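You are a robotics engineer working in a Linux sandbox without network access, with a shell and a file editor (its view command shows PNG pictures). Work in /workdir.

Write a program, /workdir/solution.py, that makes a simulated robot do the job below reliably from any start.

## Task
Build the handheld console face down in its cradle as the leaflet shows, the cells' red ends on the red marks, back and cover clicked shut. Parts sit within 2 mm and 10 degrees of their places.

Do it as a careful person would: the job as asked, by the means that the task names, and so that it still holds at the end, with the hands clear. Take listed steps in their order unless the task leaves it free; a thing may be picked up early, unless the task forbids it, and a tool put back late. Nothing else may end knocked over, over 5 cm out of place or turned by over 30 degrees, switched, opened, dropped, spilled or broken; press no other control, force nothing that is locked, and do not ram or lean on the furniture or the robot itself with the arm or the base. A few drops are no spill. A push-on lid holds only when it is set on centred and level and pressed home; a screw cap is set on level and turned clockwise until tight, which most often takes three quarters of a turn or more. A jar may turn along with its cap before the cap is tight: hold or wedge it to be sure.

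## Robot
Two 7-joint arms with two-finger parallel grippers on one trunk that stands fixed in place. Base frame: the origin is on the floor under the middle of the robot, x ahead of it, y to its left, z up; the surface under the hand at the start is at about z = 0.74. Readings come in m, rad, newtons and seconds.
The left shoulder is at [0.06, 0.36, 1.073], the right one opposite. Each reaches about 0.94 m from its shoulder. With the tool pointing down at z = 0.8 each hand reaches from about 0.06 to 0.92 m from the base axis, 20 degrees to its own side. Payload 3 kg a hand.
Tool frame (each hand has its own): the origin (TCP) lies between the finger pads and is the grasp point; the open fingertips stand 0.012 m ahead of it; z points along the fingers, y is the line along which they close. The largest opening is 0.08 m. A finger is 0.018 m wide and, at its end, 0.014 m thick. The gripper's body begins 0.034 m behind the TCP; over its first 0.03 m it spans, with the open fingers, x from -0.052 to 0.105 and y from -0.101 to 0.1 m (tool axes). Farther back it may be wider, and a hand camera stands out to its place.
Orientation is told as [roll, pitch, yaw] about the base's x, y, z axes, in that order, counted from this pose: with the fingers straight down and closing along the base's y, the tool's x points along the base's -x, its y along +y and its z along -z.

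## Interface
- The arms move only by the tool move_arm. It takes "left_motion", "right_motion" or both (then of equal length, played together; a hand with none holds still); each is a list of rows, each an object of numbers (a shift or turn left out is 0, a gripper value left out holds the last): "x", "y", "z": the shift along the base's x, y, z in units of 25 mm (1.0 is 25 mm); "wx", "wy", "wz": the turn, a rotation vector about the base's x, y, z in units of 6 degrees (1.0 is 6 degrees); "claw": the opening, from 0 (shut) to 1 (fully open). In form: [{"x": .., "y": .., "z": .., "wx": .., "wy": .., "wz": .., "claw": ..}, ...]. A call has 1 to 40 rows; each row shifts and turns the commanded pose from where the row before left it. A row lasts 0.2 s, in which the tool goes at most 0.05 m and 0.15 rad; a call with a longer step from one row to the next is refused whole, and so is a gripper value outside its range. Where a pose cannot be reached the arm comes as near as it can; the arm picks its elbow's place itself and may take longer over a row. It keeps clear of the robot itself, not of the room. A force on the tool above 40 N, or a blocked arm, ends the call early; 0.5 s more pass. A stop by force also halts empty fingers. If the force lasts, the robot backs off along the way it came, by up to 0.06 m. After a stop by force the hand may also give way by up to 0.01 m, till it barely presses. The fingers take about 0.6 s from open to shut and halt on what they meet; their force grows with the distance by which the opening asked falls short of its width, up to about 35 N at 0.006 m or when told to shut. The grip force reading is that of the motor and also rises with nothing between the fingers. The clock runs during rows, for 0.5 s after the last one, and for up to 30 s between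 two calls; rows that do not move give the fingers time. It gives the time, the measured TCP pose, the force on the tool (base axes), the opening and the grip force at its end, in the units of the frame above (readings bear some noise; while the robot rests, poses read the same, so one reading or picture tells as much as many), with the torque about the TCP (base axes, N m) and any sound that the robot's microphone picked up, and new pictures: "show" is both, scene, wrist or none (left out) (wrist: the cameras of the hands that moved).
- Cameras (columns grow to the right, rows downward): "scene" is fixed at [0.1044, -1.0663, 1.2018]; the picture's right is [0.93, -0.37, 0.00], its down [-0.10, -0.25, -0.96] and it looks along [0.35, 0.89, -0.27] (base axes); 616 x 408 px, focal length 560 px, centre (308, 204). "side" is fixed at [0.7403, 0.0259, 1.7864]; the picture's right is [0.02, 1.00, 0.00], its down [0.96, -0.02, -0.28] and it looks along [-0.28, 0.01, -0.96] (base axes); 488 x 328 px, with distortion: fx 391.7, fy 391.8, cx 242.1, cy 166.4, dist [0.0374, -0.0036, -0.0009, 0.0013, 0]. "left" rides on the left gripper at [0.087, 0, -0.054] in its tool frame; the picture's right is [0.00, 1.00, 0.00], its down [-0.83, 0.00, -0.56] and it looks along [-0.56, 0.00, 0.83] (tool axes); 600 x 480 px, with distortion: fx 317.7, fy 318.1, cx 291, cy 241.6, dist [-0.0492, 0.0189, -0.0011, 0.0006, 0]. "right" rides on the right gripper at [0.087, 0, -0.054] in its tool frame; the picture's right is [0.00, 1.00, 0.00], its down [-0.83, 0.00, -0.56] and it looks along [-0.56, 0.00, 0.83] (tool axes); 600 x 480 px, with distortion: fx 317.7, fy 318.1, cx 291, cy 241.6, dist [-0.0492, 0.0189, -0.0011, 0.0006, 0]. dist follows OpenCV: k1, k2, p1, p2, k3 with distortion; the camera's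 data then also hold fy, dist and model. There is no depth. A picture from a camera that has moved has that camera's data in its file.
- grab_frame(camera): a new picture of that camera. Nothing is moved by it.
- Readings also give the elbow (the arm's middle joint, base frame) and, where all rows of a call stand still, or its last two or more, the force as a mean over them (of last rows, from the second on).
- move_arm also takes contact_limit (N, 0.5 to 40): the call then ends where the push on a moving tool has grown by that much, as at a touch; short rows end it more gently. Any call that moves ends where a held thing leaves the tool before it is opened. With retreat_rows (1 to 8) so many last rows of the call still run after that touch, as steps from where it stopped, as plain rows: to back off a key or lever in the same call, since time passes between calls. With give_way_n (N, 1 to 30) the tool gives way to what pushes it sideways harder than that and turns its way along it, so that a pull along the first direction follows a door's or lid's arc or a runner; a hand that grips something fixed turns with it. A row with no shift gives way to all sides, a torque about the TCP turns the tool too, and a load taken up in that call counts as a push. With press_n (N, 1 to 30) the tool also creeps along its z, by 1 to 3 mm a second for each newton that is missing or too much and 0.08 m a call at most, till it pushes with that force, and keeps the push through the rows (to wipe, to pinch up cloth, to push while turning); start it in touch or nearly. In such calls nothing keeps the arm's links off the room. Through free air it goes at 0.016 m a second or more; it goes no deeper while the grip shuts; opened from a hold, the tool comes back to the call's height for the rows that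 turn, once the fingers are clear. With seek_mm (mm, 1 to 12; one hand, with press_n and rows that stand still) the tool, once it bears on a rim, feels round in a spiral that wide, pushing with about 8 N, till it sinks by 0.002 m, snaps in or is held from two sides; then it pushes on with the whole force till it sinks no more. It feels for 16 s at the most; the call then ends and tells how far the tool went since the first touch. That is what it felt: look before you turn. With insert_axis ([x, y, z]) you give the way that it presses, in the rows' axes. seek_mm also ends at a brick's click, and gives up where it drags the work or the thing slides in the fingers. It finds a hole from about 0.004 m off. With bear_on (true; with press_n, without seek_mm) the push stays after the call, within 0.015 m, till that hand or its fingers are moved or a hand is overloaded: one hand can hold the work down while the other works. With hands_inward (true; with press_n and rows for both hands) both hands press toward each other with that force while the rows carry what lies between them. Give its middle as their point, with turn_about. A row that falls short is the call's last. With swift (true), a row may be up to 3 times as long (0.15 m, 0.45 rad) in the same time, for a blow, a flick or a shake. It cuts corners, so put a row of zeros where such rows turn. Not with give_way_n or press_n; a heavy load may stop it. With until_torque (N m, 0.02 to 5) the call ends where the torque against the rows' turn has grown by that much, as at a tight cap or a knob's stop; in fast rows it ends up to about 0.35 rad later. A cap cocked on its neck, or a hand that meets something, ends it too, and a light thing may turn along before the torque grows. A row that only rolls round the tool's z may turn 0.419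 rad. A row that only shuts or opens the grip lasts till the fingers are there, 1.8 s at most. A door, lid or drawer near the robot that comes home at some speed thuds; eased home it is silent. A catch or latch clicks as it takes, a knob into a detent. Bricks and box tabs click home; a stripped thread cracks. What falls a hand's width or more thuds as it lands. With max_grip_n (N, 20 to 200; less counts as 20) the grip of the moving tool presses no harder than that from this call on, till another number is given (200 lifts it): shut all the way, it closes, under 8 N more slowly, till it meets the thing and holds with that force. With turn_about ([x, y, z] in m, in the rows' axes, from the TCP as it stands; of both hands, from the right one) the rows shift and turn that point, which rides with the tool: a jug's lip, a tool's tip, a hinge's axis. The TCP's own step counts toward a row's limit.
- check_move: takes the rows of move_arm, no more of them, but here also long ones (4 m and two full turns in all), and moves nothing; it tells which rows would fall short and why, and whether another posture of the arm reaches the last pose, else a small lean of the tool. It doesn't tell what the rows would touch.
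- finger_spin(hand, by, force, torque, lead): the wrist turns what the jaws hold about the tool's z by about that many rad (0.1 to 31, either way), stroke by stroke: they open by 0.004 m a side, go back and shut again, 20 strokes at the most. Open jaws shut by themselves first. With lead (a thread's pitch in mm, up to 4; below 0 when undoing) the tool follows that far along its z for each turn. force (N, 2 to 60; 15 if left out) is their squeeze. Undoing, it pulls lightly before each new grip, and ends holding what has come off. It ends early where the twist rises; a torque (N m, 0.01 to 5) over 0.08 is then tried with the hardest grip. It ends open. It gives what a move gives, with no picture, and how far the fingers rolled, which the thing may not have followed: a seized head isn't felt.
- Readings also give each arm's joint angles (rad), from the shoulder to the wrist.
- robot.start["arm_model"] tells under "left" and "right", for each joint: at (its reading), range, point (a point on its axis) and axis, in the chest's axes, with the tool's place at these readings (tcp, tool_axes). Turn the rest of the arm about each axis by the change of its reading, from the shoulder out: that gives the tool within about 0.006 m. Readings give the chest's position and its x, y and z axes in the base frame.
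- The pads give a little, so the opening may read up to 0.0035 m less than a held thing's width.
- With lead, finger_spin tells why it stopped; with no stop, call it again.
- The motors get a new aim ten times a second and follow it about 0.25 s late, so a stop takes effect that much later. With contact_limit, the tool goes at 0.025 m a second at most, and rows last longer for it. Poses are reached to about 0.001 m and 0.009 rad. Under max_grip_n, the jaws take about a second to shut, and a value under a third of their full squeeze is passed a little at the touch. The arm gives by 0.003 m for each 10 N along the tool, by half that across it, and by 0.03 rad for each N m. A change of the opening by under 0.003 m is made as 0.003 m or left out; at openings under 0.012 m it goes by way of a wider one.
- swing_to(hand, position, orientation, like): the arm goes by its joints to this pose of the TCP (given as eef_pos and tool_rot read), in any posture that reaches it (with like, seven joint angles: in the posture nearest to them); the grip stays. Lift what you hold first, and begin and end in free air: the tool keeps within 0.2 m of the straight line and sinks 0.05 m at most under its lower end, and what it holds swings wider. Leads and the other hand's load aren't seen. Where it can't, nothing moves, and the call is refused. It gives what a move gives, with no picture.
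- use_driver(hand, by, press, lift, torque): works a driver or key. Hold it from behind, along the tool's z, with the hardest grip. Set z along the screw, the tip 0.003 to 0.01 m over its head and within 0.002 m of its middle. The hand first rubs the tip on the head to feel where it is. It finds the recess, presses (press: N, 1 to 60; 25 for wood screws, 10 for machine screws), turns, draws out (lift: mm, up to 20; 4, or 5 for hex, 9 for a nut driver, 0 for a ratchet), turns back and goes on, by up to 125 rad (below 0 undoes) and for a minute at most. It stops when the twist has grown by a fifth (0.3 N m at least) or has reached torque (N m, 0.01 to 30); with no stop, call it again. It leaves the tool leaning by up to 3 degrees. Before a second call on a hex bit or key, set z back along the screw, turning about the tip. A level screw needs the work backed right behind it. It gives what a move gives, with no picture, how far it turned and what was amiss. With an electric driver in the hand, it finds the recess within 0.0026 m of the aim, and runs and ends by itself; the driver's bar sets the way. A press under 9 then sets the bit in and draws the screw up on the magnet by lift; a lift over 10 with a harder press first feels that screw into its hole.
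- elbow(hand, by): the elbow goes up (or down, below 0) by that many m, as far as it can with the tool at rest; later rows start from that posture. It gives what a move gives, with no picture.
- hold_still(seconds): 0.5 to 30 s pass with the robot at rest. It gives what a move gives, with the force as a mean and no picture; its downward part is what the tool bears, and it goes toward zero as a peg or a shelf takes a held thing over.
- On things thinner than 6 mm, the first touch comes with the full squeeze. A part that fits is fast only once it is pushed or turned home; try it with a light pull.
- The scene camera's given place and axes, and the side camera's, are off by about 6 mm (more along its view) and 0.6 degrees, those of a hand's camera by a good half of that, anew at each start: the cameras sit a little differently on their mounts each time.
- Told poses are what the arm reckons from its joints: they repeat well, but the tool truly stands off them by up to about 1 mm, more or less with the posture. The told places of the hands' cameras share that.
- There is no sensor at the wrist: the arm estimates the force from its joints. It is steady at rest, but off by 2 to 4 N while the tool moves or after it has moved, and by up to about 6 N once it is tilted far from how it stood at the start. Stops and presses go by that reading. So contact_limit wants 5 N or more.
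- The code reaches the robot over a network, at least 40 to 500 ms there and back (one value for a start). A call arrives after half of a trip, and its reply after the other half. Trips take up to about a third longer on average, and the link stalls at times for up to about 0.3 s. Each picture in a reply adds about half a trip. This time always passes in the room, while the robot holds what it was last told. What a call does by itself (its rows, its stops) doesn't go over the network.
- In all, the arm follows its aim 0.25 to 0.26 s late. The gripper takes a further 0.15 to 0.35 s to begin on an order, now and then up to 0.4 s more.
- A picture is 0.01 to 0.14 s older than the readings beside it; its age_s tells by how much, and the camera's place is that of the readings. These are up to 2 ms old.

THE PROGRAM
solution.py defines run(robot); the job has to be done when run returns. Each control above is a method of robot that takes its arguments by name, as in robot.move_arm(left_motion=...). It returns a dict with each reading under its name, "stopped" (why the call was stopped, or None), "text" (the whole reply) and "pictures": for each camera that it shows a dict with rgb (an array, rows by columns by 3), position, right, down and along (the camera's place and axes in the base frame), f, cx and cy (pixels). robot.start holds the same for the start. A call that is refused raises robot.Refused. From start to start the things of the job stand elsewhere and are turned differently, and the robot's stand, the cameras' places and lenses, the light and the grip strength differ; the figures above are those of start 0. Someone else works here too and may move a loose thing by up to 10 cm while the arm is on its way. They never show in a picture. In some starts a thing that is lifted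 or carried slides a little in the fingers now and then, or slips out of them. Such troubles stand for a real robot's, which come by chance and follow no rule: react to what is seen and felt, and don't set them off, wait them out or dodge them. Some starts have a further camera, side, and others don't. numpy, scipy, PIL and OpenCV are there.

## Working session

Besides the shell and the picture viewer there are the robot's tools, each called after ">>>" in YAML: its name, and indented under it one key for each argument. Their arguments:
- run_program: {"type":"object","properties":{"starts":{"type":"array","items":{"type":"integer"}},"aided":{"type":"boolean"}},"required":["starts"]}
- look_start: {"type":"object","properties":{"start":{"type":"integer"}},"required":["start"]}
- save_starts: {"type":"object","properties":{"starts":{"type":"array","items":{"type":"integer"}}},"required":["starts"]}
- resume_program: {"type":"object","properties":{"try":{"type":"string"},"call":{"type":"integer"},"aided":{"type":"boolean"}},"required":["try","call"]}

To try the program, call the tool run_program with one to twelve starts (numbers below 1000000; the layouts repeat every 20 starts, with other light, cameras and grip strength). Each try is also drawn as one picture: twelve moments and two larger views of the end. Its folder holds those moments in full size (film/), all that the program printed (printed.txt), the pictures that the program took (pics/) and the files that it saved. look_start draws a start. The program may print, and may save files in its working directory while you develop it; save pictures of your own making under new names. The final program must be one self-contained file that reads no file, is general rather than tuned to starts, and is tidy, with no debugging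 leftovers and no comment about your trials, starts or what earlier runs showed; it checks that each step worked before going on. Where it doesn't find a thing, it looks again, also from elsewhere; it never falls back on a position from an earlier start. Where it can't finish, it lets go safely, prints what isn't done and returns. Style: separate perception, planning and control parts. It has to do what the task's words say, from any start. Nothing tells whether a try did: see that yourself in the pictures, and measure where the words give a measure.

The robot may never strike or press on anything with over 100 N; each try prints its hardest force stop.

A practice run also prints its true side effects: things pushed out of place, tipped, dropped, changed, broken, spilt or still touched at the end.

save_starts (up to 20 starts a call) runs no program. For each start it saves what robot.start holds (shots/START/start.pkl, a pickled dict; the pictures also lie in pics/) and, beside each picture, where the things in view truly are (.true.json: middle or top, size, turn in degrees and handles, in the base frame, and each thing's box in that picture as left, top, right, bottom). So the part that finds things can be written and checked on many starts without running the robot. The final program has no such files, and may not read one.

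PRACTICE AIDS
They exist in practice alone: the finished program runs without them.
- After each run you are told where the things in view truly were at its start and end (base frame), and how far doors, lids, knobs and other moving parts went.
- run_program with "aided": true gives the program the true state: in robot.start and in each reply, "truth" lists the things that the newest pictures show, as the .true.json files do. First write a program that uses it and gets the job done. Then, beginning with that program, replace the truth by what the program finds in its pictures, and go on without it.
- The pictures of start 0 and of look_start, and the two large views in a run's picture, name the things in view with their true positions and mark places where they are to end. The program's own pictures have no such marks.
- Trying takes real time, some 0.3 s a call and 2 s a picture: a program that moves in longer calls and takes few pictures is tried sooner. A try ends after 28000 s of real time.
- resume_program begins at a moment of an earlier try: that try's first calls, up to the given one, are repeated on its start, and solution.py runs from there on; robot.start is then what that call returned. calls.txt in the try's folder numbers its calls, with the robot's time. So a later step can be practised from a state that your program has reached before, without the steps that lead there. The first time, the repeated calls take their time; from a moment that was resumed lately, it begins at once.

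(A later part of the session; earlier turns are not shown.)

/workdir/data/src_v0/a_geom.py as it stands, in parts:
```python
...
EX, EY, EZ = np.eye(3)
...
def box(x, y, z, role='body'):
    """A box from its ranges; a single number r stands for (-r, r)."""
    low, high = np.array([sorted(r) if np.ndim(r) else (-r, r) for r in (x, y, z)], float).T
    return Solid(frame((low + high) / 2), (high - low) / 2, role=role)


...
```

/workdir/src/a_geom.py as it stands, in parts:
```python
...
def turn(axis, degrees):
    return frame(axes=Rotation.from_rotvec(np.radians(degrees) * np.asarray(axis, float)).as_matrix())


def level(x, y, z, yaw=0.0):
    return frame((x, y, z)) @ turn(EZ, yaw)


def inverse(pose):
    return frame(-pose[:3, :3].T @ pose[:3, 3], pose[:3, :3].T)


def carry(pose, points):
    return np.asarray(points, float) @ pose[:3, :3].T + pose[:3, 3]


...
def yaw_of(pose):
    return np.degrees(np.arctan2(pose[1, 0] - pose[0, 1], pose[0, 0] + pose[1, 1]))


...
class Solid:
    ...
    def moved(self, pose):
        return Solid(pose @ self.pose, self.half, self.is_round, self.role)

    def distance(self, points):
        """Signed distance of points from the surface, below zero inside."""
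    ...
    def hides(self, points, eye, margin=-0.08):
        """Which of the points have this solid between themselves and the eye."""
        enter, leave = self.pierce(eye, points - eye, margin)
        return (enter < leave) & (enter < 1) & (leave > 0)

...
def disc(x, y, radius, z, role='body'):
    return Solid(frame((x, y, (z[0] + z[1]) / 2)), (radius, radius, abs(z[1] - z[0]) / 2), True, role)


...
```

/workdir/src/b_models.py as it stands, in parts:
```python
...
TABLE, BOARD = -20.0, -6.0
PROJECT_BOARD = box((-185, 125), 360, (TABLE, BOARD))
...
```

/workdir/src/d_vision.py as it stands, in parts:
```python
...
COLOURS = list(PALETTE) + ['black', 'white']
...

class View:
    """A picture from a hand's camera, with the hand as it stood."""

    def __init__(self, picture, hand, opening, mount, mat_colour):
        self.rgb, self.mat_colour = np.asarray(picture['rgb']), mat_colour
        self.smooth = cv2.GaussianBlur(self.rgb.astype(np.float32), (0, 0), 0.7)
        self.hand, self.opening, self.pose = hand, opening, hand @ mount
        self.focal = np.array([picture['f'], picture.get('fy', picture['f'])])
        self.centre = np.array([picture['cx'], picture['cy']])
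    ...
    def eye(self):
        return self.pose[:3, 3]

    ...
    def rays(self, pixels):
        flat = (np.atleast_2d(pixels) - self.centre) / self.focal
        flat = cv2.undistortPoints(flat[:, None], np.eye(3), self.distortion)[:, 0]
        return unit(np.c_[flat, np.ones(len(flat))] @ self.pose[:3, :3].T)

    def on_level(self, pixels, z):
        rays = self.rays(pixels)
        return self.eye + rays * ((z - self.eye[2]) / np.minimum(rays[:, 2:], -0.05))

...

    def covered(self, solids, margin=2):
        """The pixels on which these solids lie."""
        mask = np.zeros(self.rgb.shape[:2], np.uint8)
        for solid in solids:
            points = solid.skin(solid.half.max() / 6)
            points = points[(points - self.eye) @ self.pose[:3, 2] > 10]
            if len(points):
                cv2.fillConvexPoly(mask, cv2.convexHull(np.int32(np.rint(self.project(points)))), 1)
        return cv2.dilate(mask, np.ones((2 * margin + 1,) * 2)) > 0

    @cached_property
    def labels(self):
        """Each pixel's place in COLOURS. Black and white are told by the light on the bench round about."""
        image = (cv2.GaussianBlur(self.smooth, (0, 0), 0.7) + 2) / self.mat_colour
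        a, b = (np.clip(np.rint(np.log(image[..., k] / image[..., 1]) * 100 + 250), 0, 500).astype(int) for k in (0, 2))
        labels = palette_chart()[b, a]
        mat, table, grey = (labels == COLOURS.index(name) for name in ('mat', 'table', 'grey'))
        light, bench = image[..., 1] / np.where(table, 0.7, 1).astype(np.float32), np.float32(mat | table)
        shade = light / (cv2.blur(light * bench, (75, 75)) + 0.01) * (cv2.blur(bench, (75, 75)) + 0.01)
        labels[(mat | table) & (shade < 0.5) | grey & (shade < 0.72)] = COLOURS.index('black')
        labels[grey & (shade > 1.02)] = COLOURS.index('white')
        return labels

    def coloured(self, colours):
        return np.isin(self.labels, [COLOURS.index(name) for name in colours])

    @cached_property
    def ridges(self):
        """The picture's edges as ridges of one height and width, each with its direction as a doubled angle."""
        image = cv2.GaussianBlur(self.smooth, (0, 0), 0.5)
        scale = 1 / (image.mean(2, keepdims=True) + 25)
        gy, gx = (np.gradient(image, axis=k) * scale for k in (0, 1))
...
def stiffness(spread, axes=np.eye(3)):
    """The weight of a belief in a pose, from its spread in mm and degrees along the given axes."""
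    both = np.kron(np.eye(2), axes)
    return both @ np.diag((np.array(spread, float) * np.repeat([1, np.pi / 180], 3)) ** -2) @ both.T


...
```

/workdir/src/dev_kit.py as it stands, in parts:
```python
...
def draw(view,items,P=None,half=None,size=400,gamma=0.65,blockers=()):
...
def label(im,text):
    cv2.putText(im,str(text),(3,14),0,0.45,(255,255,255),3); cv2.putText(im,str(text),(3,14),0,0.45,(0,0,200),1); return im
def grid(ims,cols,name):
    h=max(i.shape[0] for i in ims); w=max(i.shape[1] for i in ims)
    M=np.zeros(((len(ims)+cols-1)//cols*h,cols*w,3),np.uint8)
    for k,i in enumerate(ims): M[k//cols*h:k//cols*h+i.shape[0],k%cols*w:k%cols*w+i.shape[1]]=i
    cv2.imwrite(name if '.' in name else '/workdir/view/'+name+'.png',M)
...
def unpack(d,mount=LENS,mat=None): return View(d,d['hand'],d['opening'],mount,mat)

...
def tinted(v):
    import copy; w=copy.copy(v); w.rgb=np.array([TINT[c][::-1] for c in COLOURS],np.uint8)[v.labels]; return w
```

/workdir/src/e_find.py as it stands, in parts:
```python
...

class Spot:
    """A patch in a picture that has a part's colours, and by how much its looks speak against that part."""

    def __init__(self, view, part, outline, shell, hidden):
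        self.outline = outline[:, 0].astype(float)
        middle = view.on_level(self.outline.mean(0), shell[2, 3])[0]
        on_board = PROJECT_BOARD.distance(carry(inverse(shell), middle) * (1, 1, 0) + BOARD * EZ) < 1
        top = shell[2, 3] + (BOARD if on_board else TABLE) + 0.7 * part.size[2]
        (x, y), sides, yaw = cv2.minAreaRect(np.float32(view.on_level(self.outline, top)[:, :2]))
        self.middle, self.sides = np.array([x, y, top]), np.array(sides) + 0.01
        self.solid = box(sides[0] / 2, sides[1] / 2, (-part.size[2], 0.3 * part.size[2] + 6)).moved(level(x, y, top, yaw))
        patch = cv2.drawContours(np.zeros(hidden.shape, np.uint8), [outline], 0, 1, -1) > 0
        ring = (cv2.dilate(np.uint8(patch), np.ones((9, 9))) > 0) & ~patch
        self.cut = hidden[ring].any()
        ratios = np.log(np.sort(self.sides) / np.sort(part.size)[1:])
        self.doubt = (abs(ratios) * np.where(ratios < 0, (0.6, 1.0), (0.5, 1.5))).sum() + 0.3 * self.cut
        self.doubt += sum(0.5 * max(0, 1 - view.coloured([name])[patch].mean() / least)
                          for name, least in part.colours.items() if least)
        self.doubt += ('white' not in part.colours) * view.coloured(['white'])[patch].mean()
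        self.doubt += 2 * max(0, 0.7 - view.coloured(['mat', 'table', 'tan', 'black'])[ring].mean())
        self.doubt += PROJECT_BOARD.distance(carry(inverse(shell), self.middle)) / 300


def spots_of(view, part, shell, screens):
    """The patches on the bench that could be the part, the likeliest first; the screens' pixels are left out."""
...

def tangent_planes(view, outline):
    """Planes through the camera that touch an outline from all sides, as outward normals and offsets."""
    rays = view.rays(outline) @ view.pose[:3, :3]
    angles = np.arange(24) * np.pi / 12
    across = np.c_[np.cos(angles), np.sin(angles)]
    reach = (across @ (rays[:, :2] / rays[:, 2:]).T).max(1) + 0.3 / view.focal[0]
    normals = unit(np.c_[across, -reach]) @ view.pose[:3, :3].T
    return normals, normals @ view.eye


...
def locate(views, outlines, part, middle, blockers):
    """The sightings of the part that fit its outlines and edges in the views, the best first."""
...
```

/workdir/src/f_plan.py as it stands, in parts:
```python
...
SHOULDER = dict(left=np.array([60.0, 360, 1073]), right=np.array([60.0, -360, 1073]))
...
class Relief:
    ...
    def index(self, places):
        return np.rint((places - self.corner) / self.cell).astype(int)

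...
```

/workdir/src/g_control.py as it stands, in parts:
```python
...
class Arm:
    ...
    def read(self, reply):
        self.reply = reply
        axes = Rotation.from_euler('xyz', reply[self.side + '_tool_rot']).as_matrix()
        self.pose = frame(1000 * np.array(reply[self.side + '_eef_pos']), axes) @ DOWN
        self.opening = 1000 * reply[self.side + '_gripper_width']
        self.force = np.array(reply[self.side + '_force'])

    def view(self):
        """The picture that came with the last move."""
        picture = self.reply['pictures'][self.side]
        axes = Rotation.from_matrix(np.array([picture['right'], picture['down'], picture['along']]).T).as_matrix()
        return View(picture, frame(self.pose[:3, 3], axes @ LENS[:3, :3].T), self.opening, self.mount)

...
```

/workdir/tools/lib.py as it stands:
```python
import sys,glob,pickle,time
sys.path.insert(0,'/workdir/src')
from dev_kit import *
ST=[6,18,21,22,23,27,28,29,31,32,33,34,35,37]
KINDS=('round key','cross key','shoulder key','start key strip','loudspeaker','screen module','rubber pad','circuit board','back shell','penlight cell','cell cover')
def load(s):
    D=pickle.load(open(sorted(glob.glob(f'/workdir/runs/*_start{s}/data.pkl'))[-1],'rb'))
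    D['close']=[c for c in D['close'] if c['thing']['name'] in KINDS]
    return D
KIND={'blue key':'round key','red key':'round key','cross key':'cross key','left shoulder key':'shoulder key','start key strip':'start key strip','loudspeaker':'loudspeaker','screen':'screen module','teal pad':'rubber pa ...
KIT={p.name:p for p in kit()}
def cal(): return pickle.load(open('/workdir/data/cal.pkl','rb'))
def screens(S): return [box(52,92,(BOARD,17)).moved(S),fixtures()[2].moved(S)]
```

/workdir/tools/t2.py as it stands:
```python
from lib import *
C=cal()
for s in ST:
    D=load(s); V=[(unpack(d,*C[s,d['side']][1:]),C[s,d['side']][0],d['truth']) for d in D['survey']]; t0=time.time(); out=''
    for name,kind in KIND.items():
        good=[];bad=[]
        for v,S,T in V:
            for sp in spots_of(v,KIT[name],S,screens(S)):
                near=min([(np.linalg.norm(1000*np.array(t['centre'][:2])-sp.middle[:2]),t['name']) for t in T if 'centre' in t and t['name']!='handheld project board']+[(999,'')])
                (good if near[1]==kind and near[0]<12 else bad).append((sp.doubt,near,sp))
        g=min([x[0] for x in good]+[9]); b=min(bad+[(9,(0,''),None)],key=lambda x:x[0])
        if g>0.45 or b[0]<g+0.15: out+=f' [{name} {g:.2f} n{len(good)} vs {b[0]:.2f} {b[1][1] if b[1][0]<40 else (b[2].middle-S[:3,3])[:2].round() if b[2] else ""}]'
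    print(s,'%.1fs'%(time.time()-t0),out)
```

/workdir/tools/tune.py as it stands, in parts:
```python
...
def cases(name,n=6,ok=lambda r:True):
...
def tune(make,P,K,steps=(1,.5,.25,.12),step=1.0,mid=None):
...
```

```bash
cd /workdir/tools; python - <<'E'
from lib import *
import json
for s in range(20):
    T={}
    for f in glob.glob(f'/workdir/shots/{s}/pics/*.true.json'):
        for t in json.load(open(f))['things']:
            if 'centre' in t and t['name'] in KINDS: T[t['name'],tuple(t['centre'])]=1000*np.array(t['centre'])
    S=[v for k,v in T.items() if k[0]=='circuit board'][0]+(45,-230,0)
    d=lambda P:[int(np.hypot(*(P-SHOULDER[a])[:2])) for a in('left','right')]
    far=[(k[0][:6],*d(v)) for k,v in T.items() if min(d(v))>740 or all(max(x,y)>760 for x,y in zip(d(v),d(S)))]
    print(s,S[:2].astype(int),d(S),far)
E
cat ../data/src_v0/f_plan.py | sed -n '/^class Grasp/,$p' | head -150
```

```text
0 [637  91] [636, 732] []
1 [687 -59] [754, 695] [('loudsp', 1053, 771)]
2 [737 141] [711, 842] [('cross ', 861, 627), ('should', 797, 604), ('rubber', 772, 735), ('rubber', 829, 697), ('screen', 851, 809), ('loudsp', 918, 842), ('back s', 770, 1117)]
3 [587  41] [616, 662] []
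4 [637  -9] [684, 675] []
5 [587  -9] [643, 633] []
6 [587  91] [591, 693] []
7 [687  -9] [727, 718] [('loudsp', 786, 797)]
8 [637  41] [659, 702] []
9 [587  91] [591, 693] []
10 [587  91] [591, 693] []
11 [737 -59] [796, 740] [('screen', 963, 755), ('circui', 659, 825), ('back s', 775, 967)]
12 [687  -9] [727, 718] []
13 [737  91] [728, 813] [('round ', 852, 622), ('rubber', 799, 715), ('rubber', 860, 683), ('screen', 876, 791), ('loudsp', 963, 746)]
14 [587  41] [616, 662] []
15 [537  -9] [603, 592] []
16 [737  41] [748, 786] [('cross ', 831, 514), ('round ', 788, 588), ('start ', 827, 622), ('rubber', 829, 697), ('rubber', 892, 672), ('screen', 903, 776), ('loudsp', 1020, 753), ('back s', 761, 1024)]
17 [637  91] [636, 732] []
18 [637  91] [636, 732] []
19 [637 -59] [713, 650] []
class Grasp:
    """The hand's pose in a part's axes, and how far over its seat the part is let go."""

    def __init__(self, hand, width, cost, drop=0.0):
        self.hand, self.width, self.cost, self.drop = hand, width, cost, drop

    @property
    def release(self):
        return max(self.width + 3.5, 13.0)


def seating_grasps(part, seat, site):
    """The grasps with which the part can be set into its seat, the best first."""
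    grasps = []
    for hold in part.holds:
        least, most = hold.depths
        for angle, flip, pitch, slide in product(hold.angles, (0, 180), (0, -7, 7, -14, 14), hold.slides):
            def at_depth(depth):
                return level(*hold.at, hold.top - depth, angle) @ hand_pose((slide, 0, 0), flip, pitch) @ frame((0, 0, -TIP))
            dip = FINGER_HALF * np.sin(np.radians(abs(pitch)))
            grasp = Grasp(None, hold.width, 0)
            room = site.room(seat @ at_depth(least), hold.width, grasp.release)
            depth = least + np.clip(room, 0, max(0, most - least - dip))
            grasp.hand, grasp.drop = at_depth(depth), max(0, -room)
            grasp.cost = grasp.drop + 0.1 * abs(pitch) + 0.03 * abs(slide) + 0.2 * (most - depth)
            grasps.append(grasp)
    return sorted(grasps, key=lambda g: g.cost)
```

```bash
cd /workdir/tools && cat > t6.py <<'E'
from lib import *
from multiprocessing import Pool
C=cal()
def one(s):
    D=load(s); out=[]
    for k,c in enumerate(D['close']):
        side=c['views'][0]['side']; S,m,mat=C[s,side]; V=[unpack(d,m,mat) for d in c['views']]
        P=1000*np.array(c['thing']['centre'])
        for name,kind in KIND.items():
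            sp=[min(spots_of(v,KIT[name],S,screens(S))or[None],key=lambda p:p and np.linalg.norm(p.middle-P)) for v in V]
            if not all(sp) or np.linalg.norm(sp[0].middle[:2]-P[:2])>25: continue
            right=kind==c['thing']['name']
            if right: out.append((s,k,name,kind,sp[0].doubt,0,0)); continue
            if sp[0].doubt>1.0: continue
            F=locate(V,[p.outline for p in sp],KIT[name],sp[0].middle,[PROJECT_BOARD.moved(S)])
            out.append((s,k,name,c['thing']['name'],sp[0].doubt,F[0].worth,F[0].support))
    return out
R=sum(Pool(2).map(one,ST),[])
G={}
for r in R: G.setdefault(r[2:4],[]).append(r[4:])
for k in sorted(G): g=np.array(G[k]); print(k,len(g),'doubt',g[:,0].min().round(2),g[:,0].max().round(2),*(['worth',g[:,1].max().round(2),'sup',g[:,2].max().round(2)] if KIND[k[0]]!=k[1] else []))
E
OMP_NUM_THREADS=1 python t6.py
```

```text
('back shell', 'back shell') 14 doubt 0.09 0.44
('blue key', 'round key') 14 doubt 0.08 0.18
('circuit board', 'circuit board') 3 doubt 0.08 0.08
('cover', 'cell cover') 14 doubt 0.1 0.56
('cross key', 'cross key') 14 doubt 0.03 2.6
('cross key', 'loudspeaker') 1 doubt 0.85 0.85 worth -6.83 sup 0.02
('cross key', 'penlight cell') 12 doubt 0.79 0.85 worth -2.14 sup 0.2
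('cross key', 'shoulder key') 25 doubt 0.56 0.85 worth -0.87 sup 0.29
('left shoulder key', 'cross key') 13 doubt 0.46 0.72 worth -1.52 sup 0.2
('left shoulder key', 'loudspeaker') 7 doubt 0.74 0.99 worth -1.92 sup 0.14
('left shoulder key', 'penlight cell') 12 doubt 0.59 0.71 worth 0.07 sup 0.38
('left shoulder key', 'shoulder key') 26 doubt 0.04 0.22
('loudspeaker', 'cross key') 13 doubt 0.69 0.97 worth -2.69 sup 0.22
('loudspeaker', 'loudspeaker') 14 doubt 0.05 0.93
('loudspeaker', 'shoulder key') 1 doubt 0.94 0.94 worth -2.94 sup 0.19
('near cell', 'penlight cell') 11 doubt 0.25 0.33
('near cell', 'round key') 1 doubt 0.79 0.79 worth -2.71 sup 0.1
('purple pad', 'rubber pad') 3 doubt 0.15 0.15
('red key', 'penlight cell') 12 doubt 0.4 0.61 worth -1.03 sup 0.27
('red key', 'round key') 14 doubt 0.12 0.33
('screen', 'screen module') 14 doubt 0.16 0.2
('start key strip', 'cross key') 1 doubt 0.8 0.8 worth -6.3 sup 0.01
('start key strip', 'loudspeaker') 2 doubt 0.97 1.0 worth -2.15 sup 0.09
('start key strip', 'start key strip') 14 doubt 0.05 0.15
('teal pad', 'rubber pad') 11 doubt 0.05 0.12
```

```bash
cd /workdir/tools && cat > t7.py <<'E'
from lib import *
C=cal(); ims=[]
for s in ST:
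    D=load(s)
    for k,c in enumerate(D['close']):
        name={'cross key':'cross key','loudspeaker':'loudspeaker','start key strip':'start key strip'}.get(c['thing']['name'])
        if not name: continue
        side=c['views'][0]['side']; S,m,mat=C[s,side]; V=[unpack(d,m,mat) for d in c['views']]; P=1000*np.array(c['thing']['centre'])
        sp=[min(spots_of(v,KIT[name],S,screens(S))or[None],key=lambda p:p and np.linalg.norm(p.middle-P)) for v in V]
        if not all(sp) or sp[0].doubt>0.5 or (s,k)==(27,0):
            print(s,k,name,[p and round(p.doubt,2) for p in sp],(P-S[:3,3]).round())
            ims+=[label(draw(w,[],P,45,310,g),s) for v in V for w,g in((v,.65),(tinted(v),1))]
grid(ims,6,'a')
E
OMP_NUM_THREADS=1 python t7.py
```

```text
27 0 start key strip [np.float64(0.06), np.float64(2.4), np.float64(0.13)] [-138. -373.  -16.]
27 6 loudspeaker [np.float64(0.93), np.float64(0.75), np.float64(0.73)] [78. 22. -2.]
35 1 cross key [np.float64(2.6), np.float64(0.15), np.float64(0.34)] [ 139. -280.  -15.]
```

View /workdir/view/a.png

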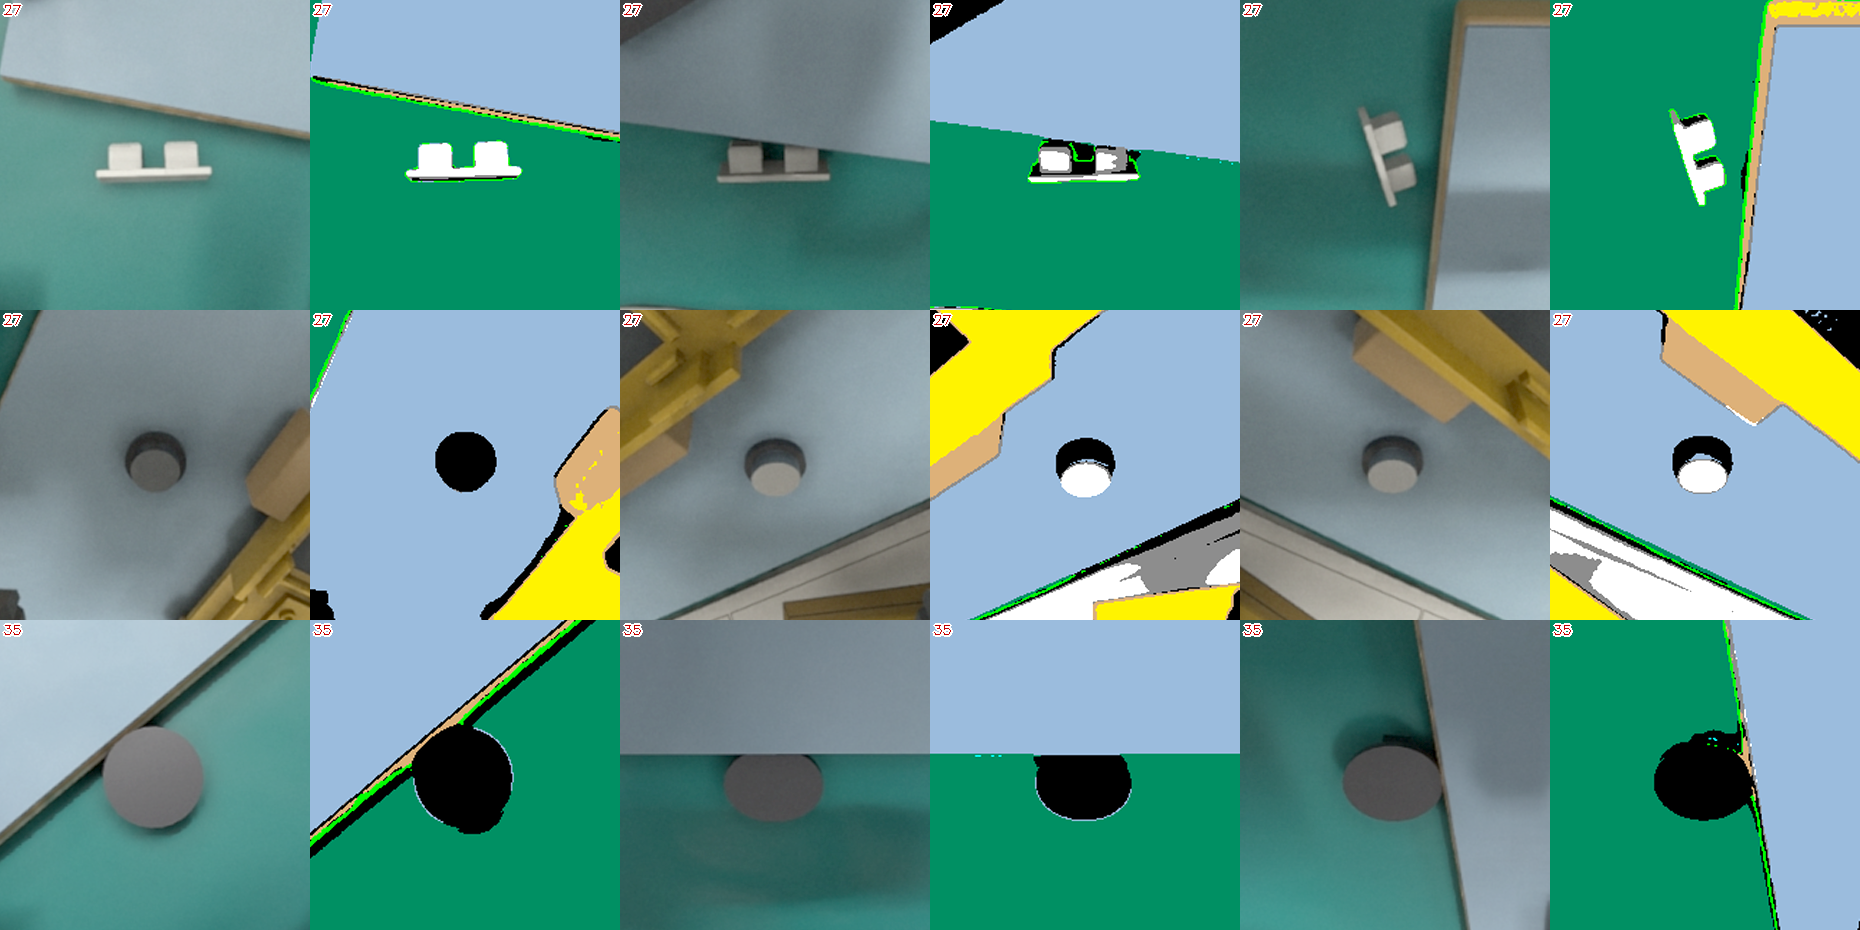

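```bash
cd /workdir && python - <<'E'
t=open('src/d_vision.py').read()
old=t[t.index('    def covered(self'):t.index('    @cached_property\n    def labels')]
new='''    @cached_property
    def ray_grid(self):
        """The rays of every third pixel."""
        rows, columns = np.mgrid[1:self.rgb.shape[0]:3, 1:self.rgb.shape[1]:3]
        return self.rays(np.c_[columns.ravel(), rows.ravel()]).reshape(*rows.shape, 3)

    def covered(self, solids, margin):
        """The pixels on which these solids lie, grown by the margin."""
        mask = np.zeros(self.ray_grid.shape[:2], np.float32)
        for solid in solids:
            mask += solid.hides(self.eye + 2000 * self.ray_grid, self.eye, margin)
        return cv2.resize(np.minimum(mask, 1), self.rgb.shape[1::-1]) > 0.5

'''
t=t.replace(old,new)
open('src/d_vision.py','w').write(t)
t=open('src/e_find.py').read()
old=t[t.index('class Spot'):t.index('def tangent_planes')]
new='''def patches(view, shell, mask, narrowest):
    """The outlines of the mask's patches, without whatever is narrower than so many mm."""
    width = int(narrowest * view.focal[0] / (view.eye[2] - shell[2, 3]) / 2) * 2 + 1
    mask = cv2.morphologyEx(np.uint8(mask), cv2.MORPH_CLOSE, cv2.getStructuringElement(cv2.MORPH_CROSS, (3, 3)))
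    mask = cv2.morphologyEx(mask, cv2.MORPH_OPEN, cv2.getStructuringElement(cv2.MORPH_ELLIPSE, (max(3, width),) * 2))
    return [outline[:, 0] for outline in cv2.findContours(mask, cv2.RETR_EXTERNAL, cv2.CHAIN_APPROX_SIMPLE)[0]]


def ground_under(shell, point):
    x, y, _ = carry(inverse(shell), point)
    return shell[2, 3] + (BOARD if PROJECT_BOARD.distance(np.array([x, y, BOARD])) < 1 else TABLE)


def footprint(view, shell, outline, height):
    """The level pose and the sides of the rectangle round an outline, for a thing seen at this height."""
    z = ground_under(shell, view.on_level(outline.mean(0), shell[2, 3])[0]) + height
    (x, y), sides, yaw = cv2.minAreaRect(np.float32(view.on_level(outline, z)[:, :2]))
    return level(x, y, z, yaw), np.array(sides) + 0.01


def off_bench(shell, point):
    """How far a place is from where the kit lies."""
    return PROJECT_BOARD.distance(carry(inverse(shell), point))


Spot = namedtuple('Spot', 'doubt middle outline cut')


def spots_of(view, part, shell, screens):
    """The patches that could be the part, the least doubtful first; the screens' pixels are left out."""
    hidden = view.covered(screens, 1) | view.covered(view.fingers, 2)
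    hidden[[0, -1]] = hidden[:, [0, -1]] = True
    spots = []
    for outline in patches(view, shell, view.coloured(part.colours) & ~hidden, 4.5 if 'black' in part.colours else 1.5):
        pose, sides = footprint(view, shell, outline, 0.7 * part.size[2])
        ratios = np.log(np.sort(sides) / np.sort(part.size)[1:])
        if ratios.sum() > -1.8:
            patch = cv2.fillPoly(np.zeros(hidden.shape, np.uint8), [outline], 1)
            inside, ring = view.labels[patch > 0], cv2.dilate(patch, np.ones((9, 9))) > patch
            doubt = (abs(ratios) * np.where(ratios < 0, (0.6, 1.0), (0.5, 1.5))).sum() + 0.3 * hidden[ring].any()
            doubt += sum(0.5 * max(0, 1 - share(inside, [name]) / least) for name, least in part.colours.items() if least)
            doubt += ('white' not in part.colours) * share(inside, ['white'])
            doubt += 2 * max(0, 0.7 - share(view.labels[ring], ['mat', 'table', 'tan', 'black']))
            spots.append(Spot(doubt + off_bench(shell, pose[:3, 3]) / 300, pose[:3, 3], outline, hidden[ring].any()))
    return sorted(spots, key=lambda spot: spot.doubt)


def clutter(view, shell, screens):
    """A box round each compact thing that the picture shows on the bench."""
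    mask = ~(view.coloured(['mat', 'table']) | view.covered(screens, 2) | view.covered(view.fingers, 2))
    boxes = []
    for outline in patches(view, shell, mask, 7.5):
        pose, sides = footprint(view, shell, outline, 6)
        solid = cv2.contourArea(outline) > 0.4 * np.prod(cv2.minAreaRect(outline)[1])
        if solid and sides.max() < 260 and off_bench(shell, pose[:3, 3]) < 150:
            boxes.append(box(*sides / 2, (-6, np.clip(0.75 * sides.min(), 12, 28) - 6)).moved(pose))
    return boxes


'''
t=t.replace(old,new)
open('src/e_find.py','w').write(t)
t=open('src/d_vision.py').read()
t=t.replace('''class View:''','''def share(labels, colours):
    return np.isin(labels, [COLOURS.index(name) for name in colours]).mean()


class View:''').replace("flat = (np.atleast_2d(pixels) - self.centre)","flat = (np.atleast_2d(pixels) - self.centre)")
open('src/d_vision.py','w').write(t)
E
cd tools; export OMP_NUM_THREADS=1; python t2.py; python t7.py;  python t4.py cross,should,loud; python - <<'E'
from lib import *
R=pickle.load(open('/workdir/data/loc.pkl','rb'))
print([(r[0],round((yaw_of(r[3][0].pose)-r[4]['yaw']+45)%90-45,1)) for r in R if r[2]=='cross key' and r[3] and r[4]['tilt']==0])
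E
```

```text
6 2.7s 
18 2.8s  [cross key 0.47 n2 vs 0.45 penlight cell]
21 2.9s 
22 2.8s 
23 2.6s 
27 2.5s 
28 2.5s  [cross key 0.40 n5 vs 0.50 shoulder key] [near cell 0.50 n1 vs 1.01 shoulder key]
29 2.7s  [loudspeaker 0.30 n2 vs 0.30 shoulder key]
31 2.8s 
32 2.7s 
33 2.9s  [cross key 0.59 n2 vs 0.48 shoulder key]
34 2.7s  [loudspeaker 0.29 n2 vs 0.19 round key]
35 2.6s 
37 2.6s  [blue key 0.55 n4 vs 3.31 [ -43. -546.]]
22 2 start key strip [np.float64(1.91), np.float64(0.26), np.float64(0.29)] [-176. -327.   -2.]
27 0 start key strip [np.float64(0.06), np.float64(0.92), np.float64(0.14)] [-138. -373.  -16.]
   cross key 28 5 [-0.6 -0.4 -5.5] tilt 58 51 sup 0.15 w -2.33 gap 0.26 59
cross key 13 [-0.6   0.08  0.75] [-0.64 -0.08  0.47] [-5.49 -0.13  0.24] [0.15 0.54 0.61] [-2.33  2.85  3.42] [0.85 1.22 2.83]
   left shoulder key 6 0 [ 0.7 -0.3  0.1] tilt 95 180 sup 0.32 w -0.79 gap 0.30 29
   left shoulder key 18 9 [-0.2 -0.5 -0. ] tilt 93 90 sup 0.49 w 1.64 gap 0.16 86
   left shoulder key 22 1 [ 0.4  0.6 -0.5] tilt 0 0 sup 0.41 w 1.18 gap 0.86 180
   left shoulder key 22 8 [-0.2  0.1 -0.6] tilt 0 0 sup 0.38 w 1.24 gap 0.88 180
   left shoulder key 23 3 [-0.6  0.4 -0.1] tilt 37 33 sup 0.52 w 1.22 gap 1.67 41
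   left shoulder key 27 4 [-0.1  0.1 -0.4] tilt 0 0 sup 0.34 w 0.49 gap 0.99 0
   left shoulder key 28 8 [-0.4  1.  -6.4] tilt 138 180 sup 0.18 w -1.69 gap 0.23 38
   left shoulder key 29 0 [-1.6  0.5 -1.3] tilt 53 52 sup 0.33 w -0.38 gap 0.98 65
   left shoulder key 29 7 [-0.1 -0.1  0. ] tilt 0 0 sup 0.41 w 1.06 gap 0.82 180
   left shoulder key 32 2 [0.4 0.1 0.4] tilt 99 90 sup 0.50 w 1.80 gap 0.58 91
   left shoulder key 35 0 [-0.2  0.3  0.4] tilt 94 90 sup 0.60 w 2.16 gap 0.35 95
   left shoulder key 35 5 [ 0.2 -0.1  0.1] tilt 0 0 sup 0.41 w 1.13 gap 0.87 180
left shoulder key 26 [-1.62 -0.04  0.74] [-0.51  0.08  0.96] [-6.37  0.02  1.05] [0.18 0.45 0.6 ] [-1.69  1.44  2.48] [0.77 1.75 2.39]
   loudspeaker 32 0 [ 0.5 -0.3 -3.5] tilt 170 0 sup 0.55 w 2.04 gap 0.22 155
loudspeaker 13 [-0.5   0.06  0.9 ] [-0.25  0.05  0.4 ] [-3.45  0.24  0.69] [0.51 0.56 0.63] [1.73 4.19 5.24] [0.56 0.76 0.89]
[]
[(6, np.float64(-0.4)), (21, np.float64(37.6)), (22, np.float64(-5.0)), (23, np.float64(2.0)), (27, np.float64(-0.9)), (29, np.float64(37.0)), (31, np.float64(-0.2)), (32, np.float64(-17.6)), (34, np.float64(-4.2)), (35, np.float64(1.9)), (37, np.float64(-0.4))]
```

```bash
cd /workdir && python - <<'E'
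t=open('src/e_find.py').read()
old=t[t.index('def patches'):t.index('def ground_under')]
new='''def patches(view, shell, mask, narrowest):
    """The outlines of the mask's patches, without long stretches that are narrower than so many mm."""
    width = max(3, int(narrowest * view.focal[0] / (view.eye[2] - shell[2, 3]) / 2) * 2 + 1)
    mask = cv2.morphologyEx(np.uint8(mask), cv2.MORPH_CLOSE, cv2.getStructuringElement(cv2.MORPH_CROSS, (3, 3)))
    brush = cv2.getStructuringElement(cv2.MORPH_ELLIPSE, (width, width))
    mask &= cv2.dilate(cv2.morphologyEx(mask, cv2.MORPH_OPEN, brush), brush)
    return [outline[:, 0] for outline in cv2.findContours(mask, cv2.RETR_EXTERNAL, cv2.CHAIN_APPROX_SIMPLE)[0]]


'''
open('src/e_find.py','w').write(t.replace(old,new))
E
cd tools; export OMP_NUM_THREADS=1; python t7.py; python t4.py cross,should,loud | grep -v "gap 0.[89]"; cat > t8.py <<'E'
from lib import *
C=cal(); ims=[]; R=pickle.load(open('/workdir/data/loc.pkl','rb'))
for r in R:
    if r[2]=='cross key' and r[0] in(21,29,32,22):
        c=load(r[0])['close'][r[1]]; S,m,mat=C[r[0],c['views'][0]['side']]; V=[unpack(d,m,mat) for d in c['views']]; p=r[3][0].pose; p=level(*p[:3,3],r[4]['yaw'])
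        ims+=[label(draw(v,it,carry(p,(0,0,5)),20,310,0.5),r[0]) for v in V[1:] for it in ([],[(KIT['cross key'].shape,p)])]
c=load(22)['close'][2]; S,m,mat=C[22,'right']; v=unpack(c['views'][0],m,mat); P=1000*np.array(c['thing']['centre']); ims+=[draw(v,[],P,45,310),draw(tinted(v),[],P,45,310,1)]
grid(ims,6,'a')
E
python t8.py
```

```text
22 2 start key strip [np.float64(1.91), np.float64(0.29), np.float64(0.32)] [-176. -327.   -2.]
27 0 start key strip [np.float64(0.06), np.float64(1.0), np.float64(0.22)] [-138. -373.  -16.]
33 6 start key strip [np.float64(2.68), np.float64(0.23), np.float64(0.36)] [-182. -151.   -1.]
cross key 13 [-0.18  0.13  0.74] [-0.64 -0.12  0.45] [-0.3  -0.12  0.28] [0.37 0.54 0.61] [0.67 2.68 3.49] [1.09 1.2  2.89]
   left shoulder key 18 9 [-0.2 -0.1 -0. ] tilt 88 90 sup 0.55 w 2.18 gap 0.19 93
   left shoulder key 35 0 [-0.1  0.4  0.4] tilt 94 90 sup 0.60 w 2.31 gap 0.47 94
left shoulder key 26 [-0.43 -0.01  0.48] [-0.98  0.03  0.64] [-0.77  0.04  1.05] [0.33 0.47 0.6 ] [1.09 2.11 2.88] [0.72 1.88 2.55]
   loudspeaker 6 1 [ 1.3  0.2 -0.9] tilt 124 113 sup 0.53 w 2.19 gap 1.46 146
   loudspeaker 37 1 [ 0.3  0.4 -3.1] tilt 164 0 sup 0.53 w 1.04 gap 0.14 23
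loudspeaker 13 [-0.49  0.1   1.3 ] [-0.24  0.09  0.4 ] [-3.11  0.25  0.57] [0.51 0.54 0.62] [1.04 4.46 5.19] [0.54 0.68 0.93]
[]
```

View /workdir/view/a.png

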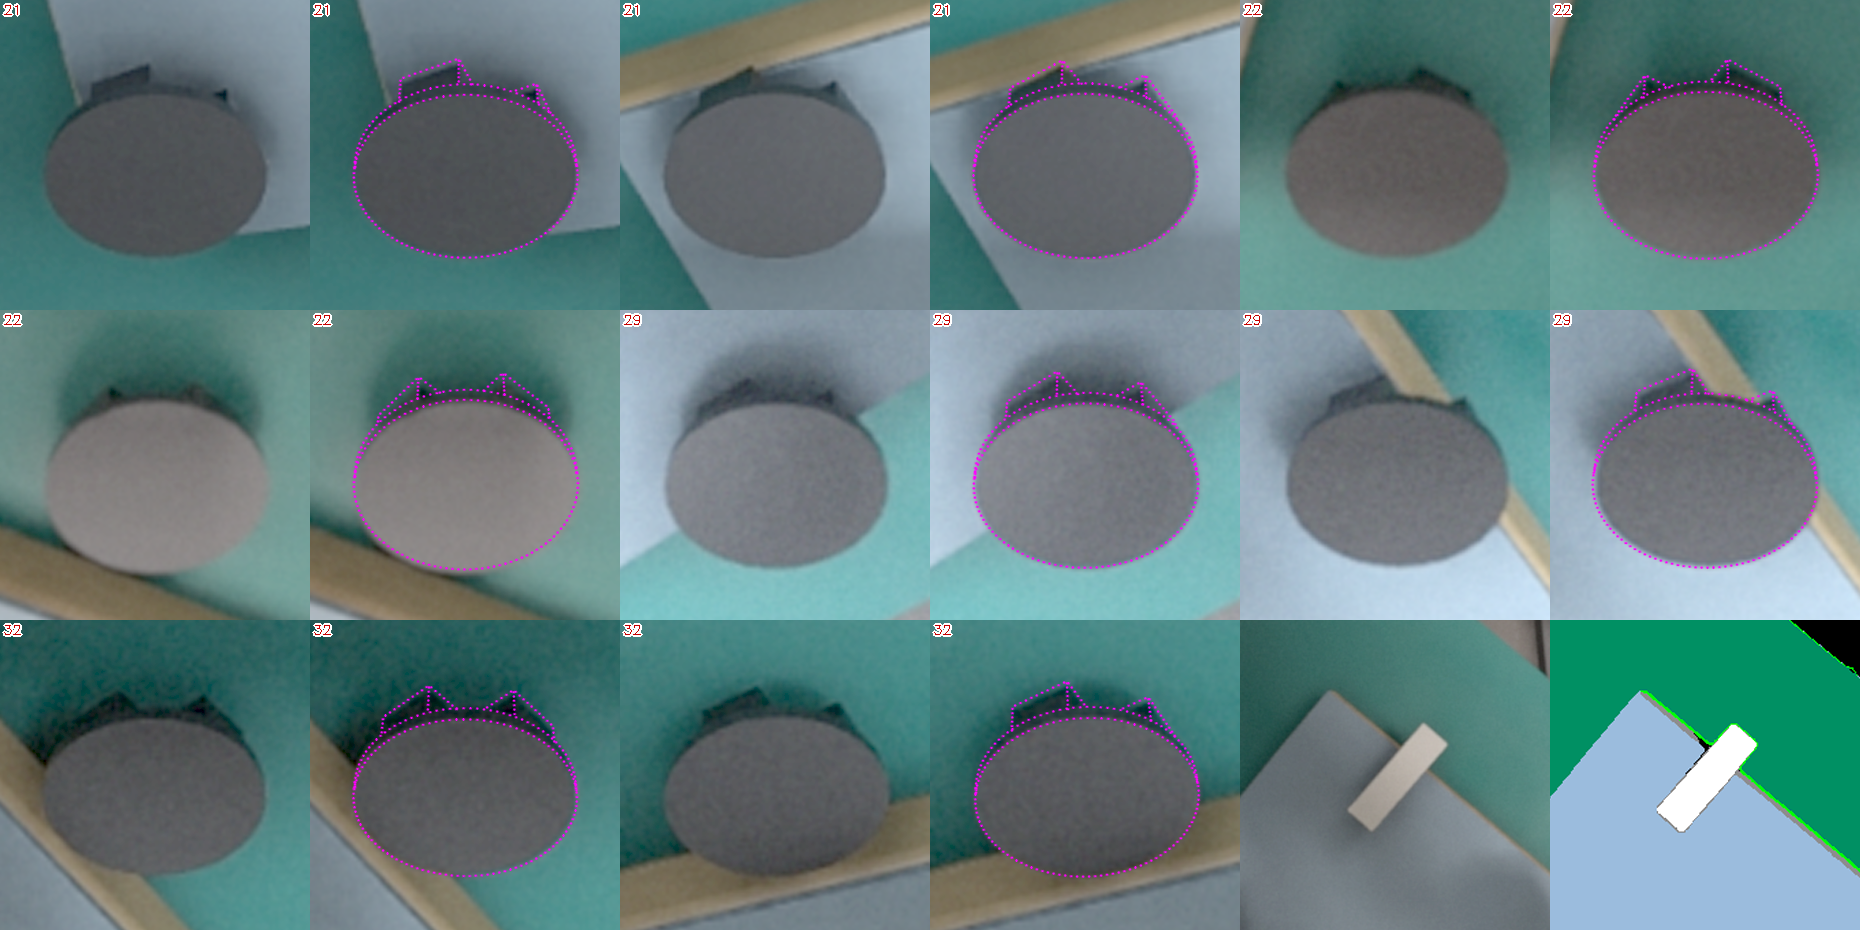

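```bash
cd /workdir && sed -i "s/4.5 if 'black' in part.colours else 1.5/4.5 if 'black' in part.colours else 3/" src/e_find.py && cd tools && cat > u1.py <<'E'
from tune import *
K=cases('cross key',8,lambda r:r[4]['tilt']==0); R={r[0]:r for r in pickle.load(open('/workdir/data/loc.pkl','rb')) if r[2]=='cross key'}
for c in K:
    r=min(R.values(),key=lambda r:np.linalg.norm(1000*np.array(r[4]['centre'])-c[3])); c[2]=level(*c[2][:3,3],r[4]['yaw'])
import tune as T
T.stiffness=lambda s:stiffness((2,2,2,.01,.01,.01))
tune(lambda r,f,a,w,z:[disc(0,0,r,(f,10)),box(a,w,(z,f)),box(w,a,(z,f))],dict(r=14,f=8,a=11.5,w=4,z=1.2),K,steps=(.5,.25,.12),step=.8,mid=(0,0,5))
tune(lambda r,f,a,z:[disc(0,0,r,(f,10)),disc(0,0,a,(z,f))],dict(r=6.5,f=8,a=4.85,z=.5),cases('red key',4)+cases('blue key',4),steps=(.5,.25,.12),step=.8,mid=(0,0,5))
tune(lambda r,f,a,z:[disc(0,0,r,(z,f)),disc(0,0,a,(f,8))],dict(r=9,f=3,a=6.8,z=.3),cases('loudspeaker',8),steps=(.5,.25,.12),step=.8,mid=(0,0,4))
E
cat > u2.py <<'E'
from tune import *
tune(lambda x,y,f,w,a,b,z:[box(x,y,(f,10)),box(w,(a,b),(z,f)),box(w,(-a,-b),(z,f))],dict(x=4.5,y=16,f=8.5,w=2.5,a=3.5,b=12.5,z=.5),cases('start key strip',12),steps=(.5,.25,.12),step=.8,mid=(0,0,5))
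tune(lambda a,b,c,y,Y,z,z2:[box((a,b),Y,(z,10)),box((b,c),y,(z2,10)),box((-2,-1),13,(-5,-z2),'print').moved(turn(EX,180))],dict(a=-4.5,b=-1.5,c=4.5,y=13,Y=15.5,z=.2,z2=.2),cases('left shoulder key',24),steps=(.5,.25,.12),step=.8,mid=(0,0,5))
E
export OMP_NUM_THREADS=1; (python u1.py > /tmp/u1.txt 2>&1 & python u2.py > /tmp/u2.txt 2>&1; wait); cat /tmp/u1.txt /tmp/u2.txt
```

```text
numpy/_core/fromnumeric.py:3860: RuntimeWarning: Mean of empty slice.
  return _methods._mean(a, axis=axis, dtype=dtype,
numpy/_core/_methods.py:144: RuntimeWarning: invalid value encountered in scalar divide
  ret = ret.dtype.type(ret / rcount)
start 0.585
0.598 {'r': 14, 'f': 8, 'a': 11.12, 'w': 3.75, 'z': 1.32}
  centre err [ 0.02 -0.08  0.  ]
start nan
nan {'r': 10.85, 'f': 12.35, 'a': 9.2, 'z': 4.85}
  centre err nan
start 0.575
0.596 {'r': 9, 'f': 3, 'a': 6.93, 'z': 0.55}
  centre err [0.01 0.07 0.26]
numpy/_core/fromnumeric.py:3860: RuntimeWarning: Mean of empty slice.
  return _methods._mean(a, axis=axis, dtype=dtype,
numpy/_core/_methods.py:144: RuntimeWarning: invalid value encountered in scalar divide
  ret = ret.dtype.type(ret / rcount)
start nan
nan {'x': 8.85, 'y': 20.35, 'f': 12.85, 'w': 6.85, 'a': 7.85, 'b': 16.85, 'z': 4.85}
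  centre err nan
start 0.484
0.544 {'a': -4.5, 'b': -1.87, 'c': 4.62, 'y': 13, 'Y': 15.25, 'z': 1.32, 'z2': 1.08}
  centre err [-0.01 -0.07 -0.06]
```

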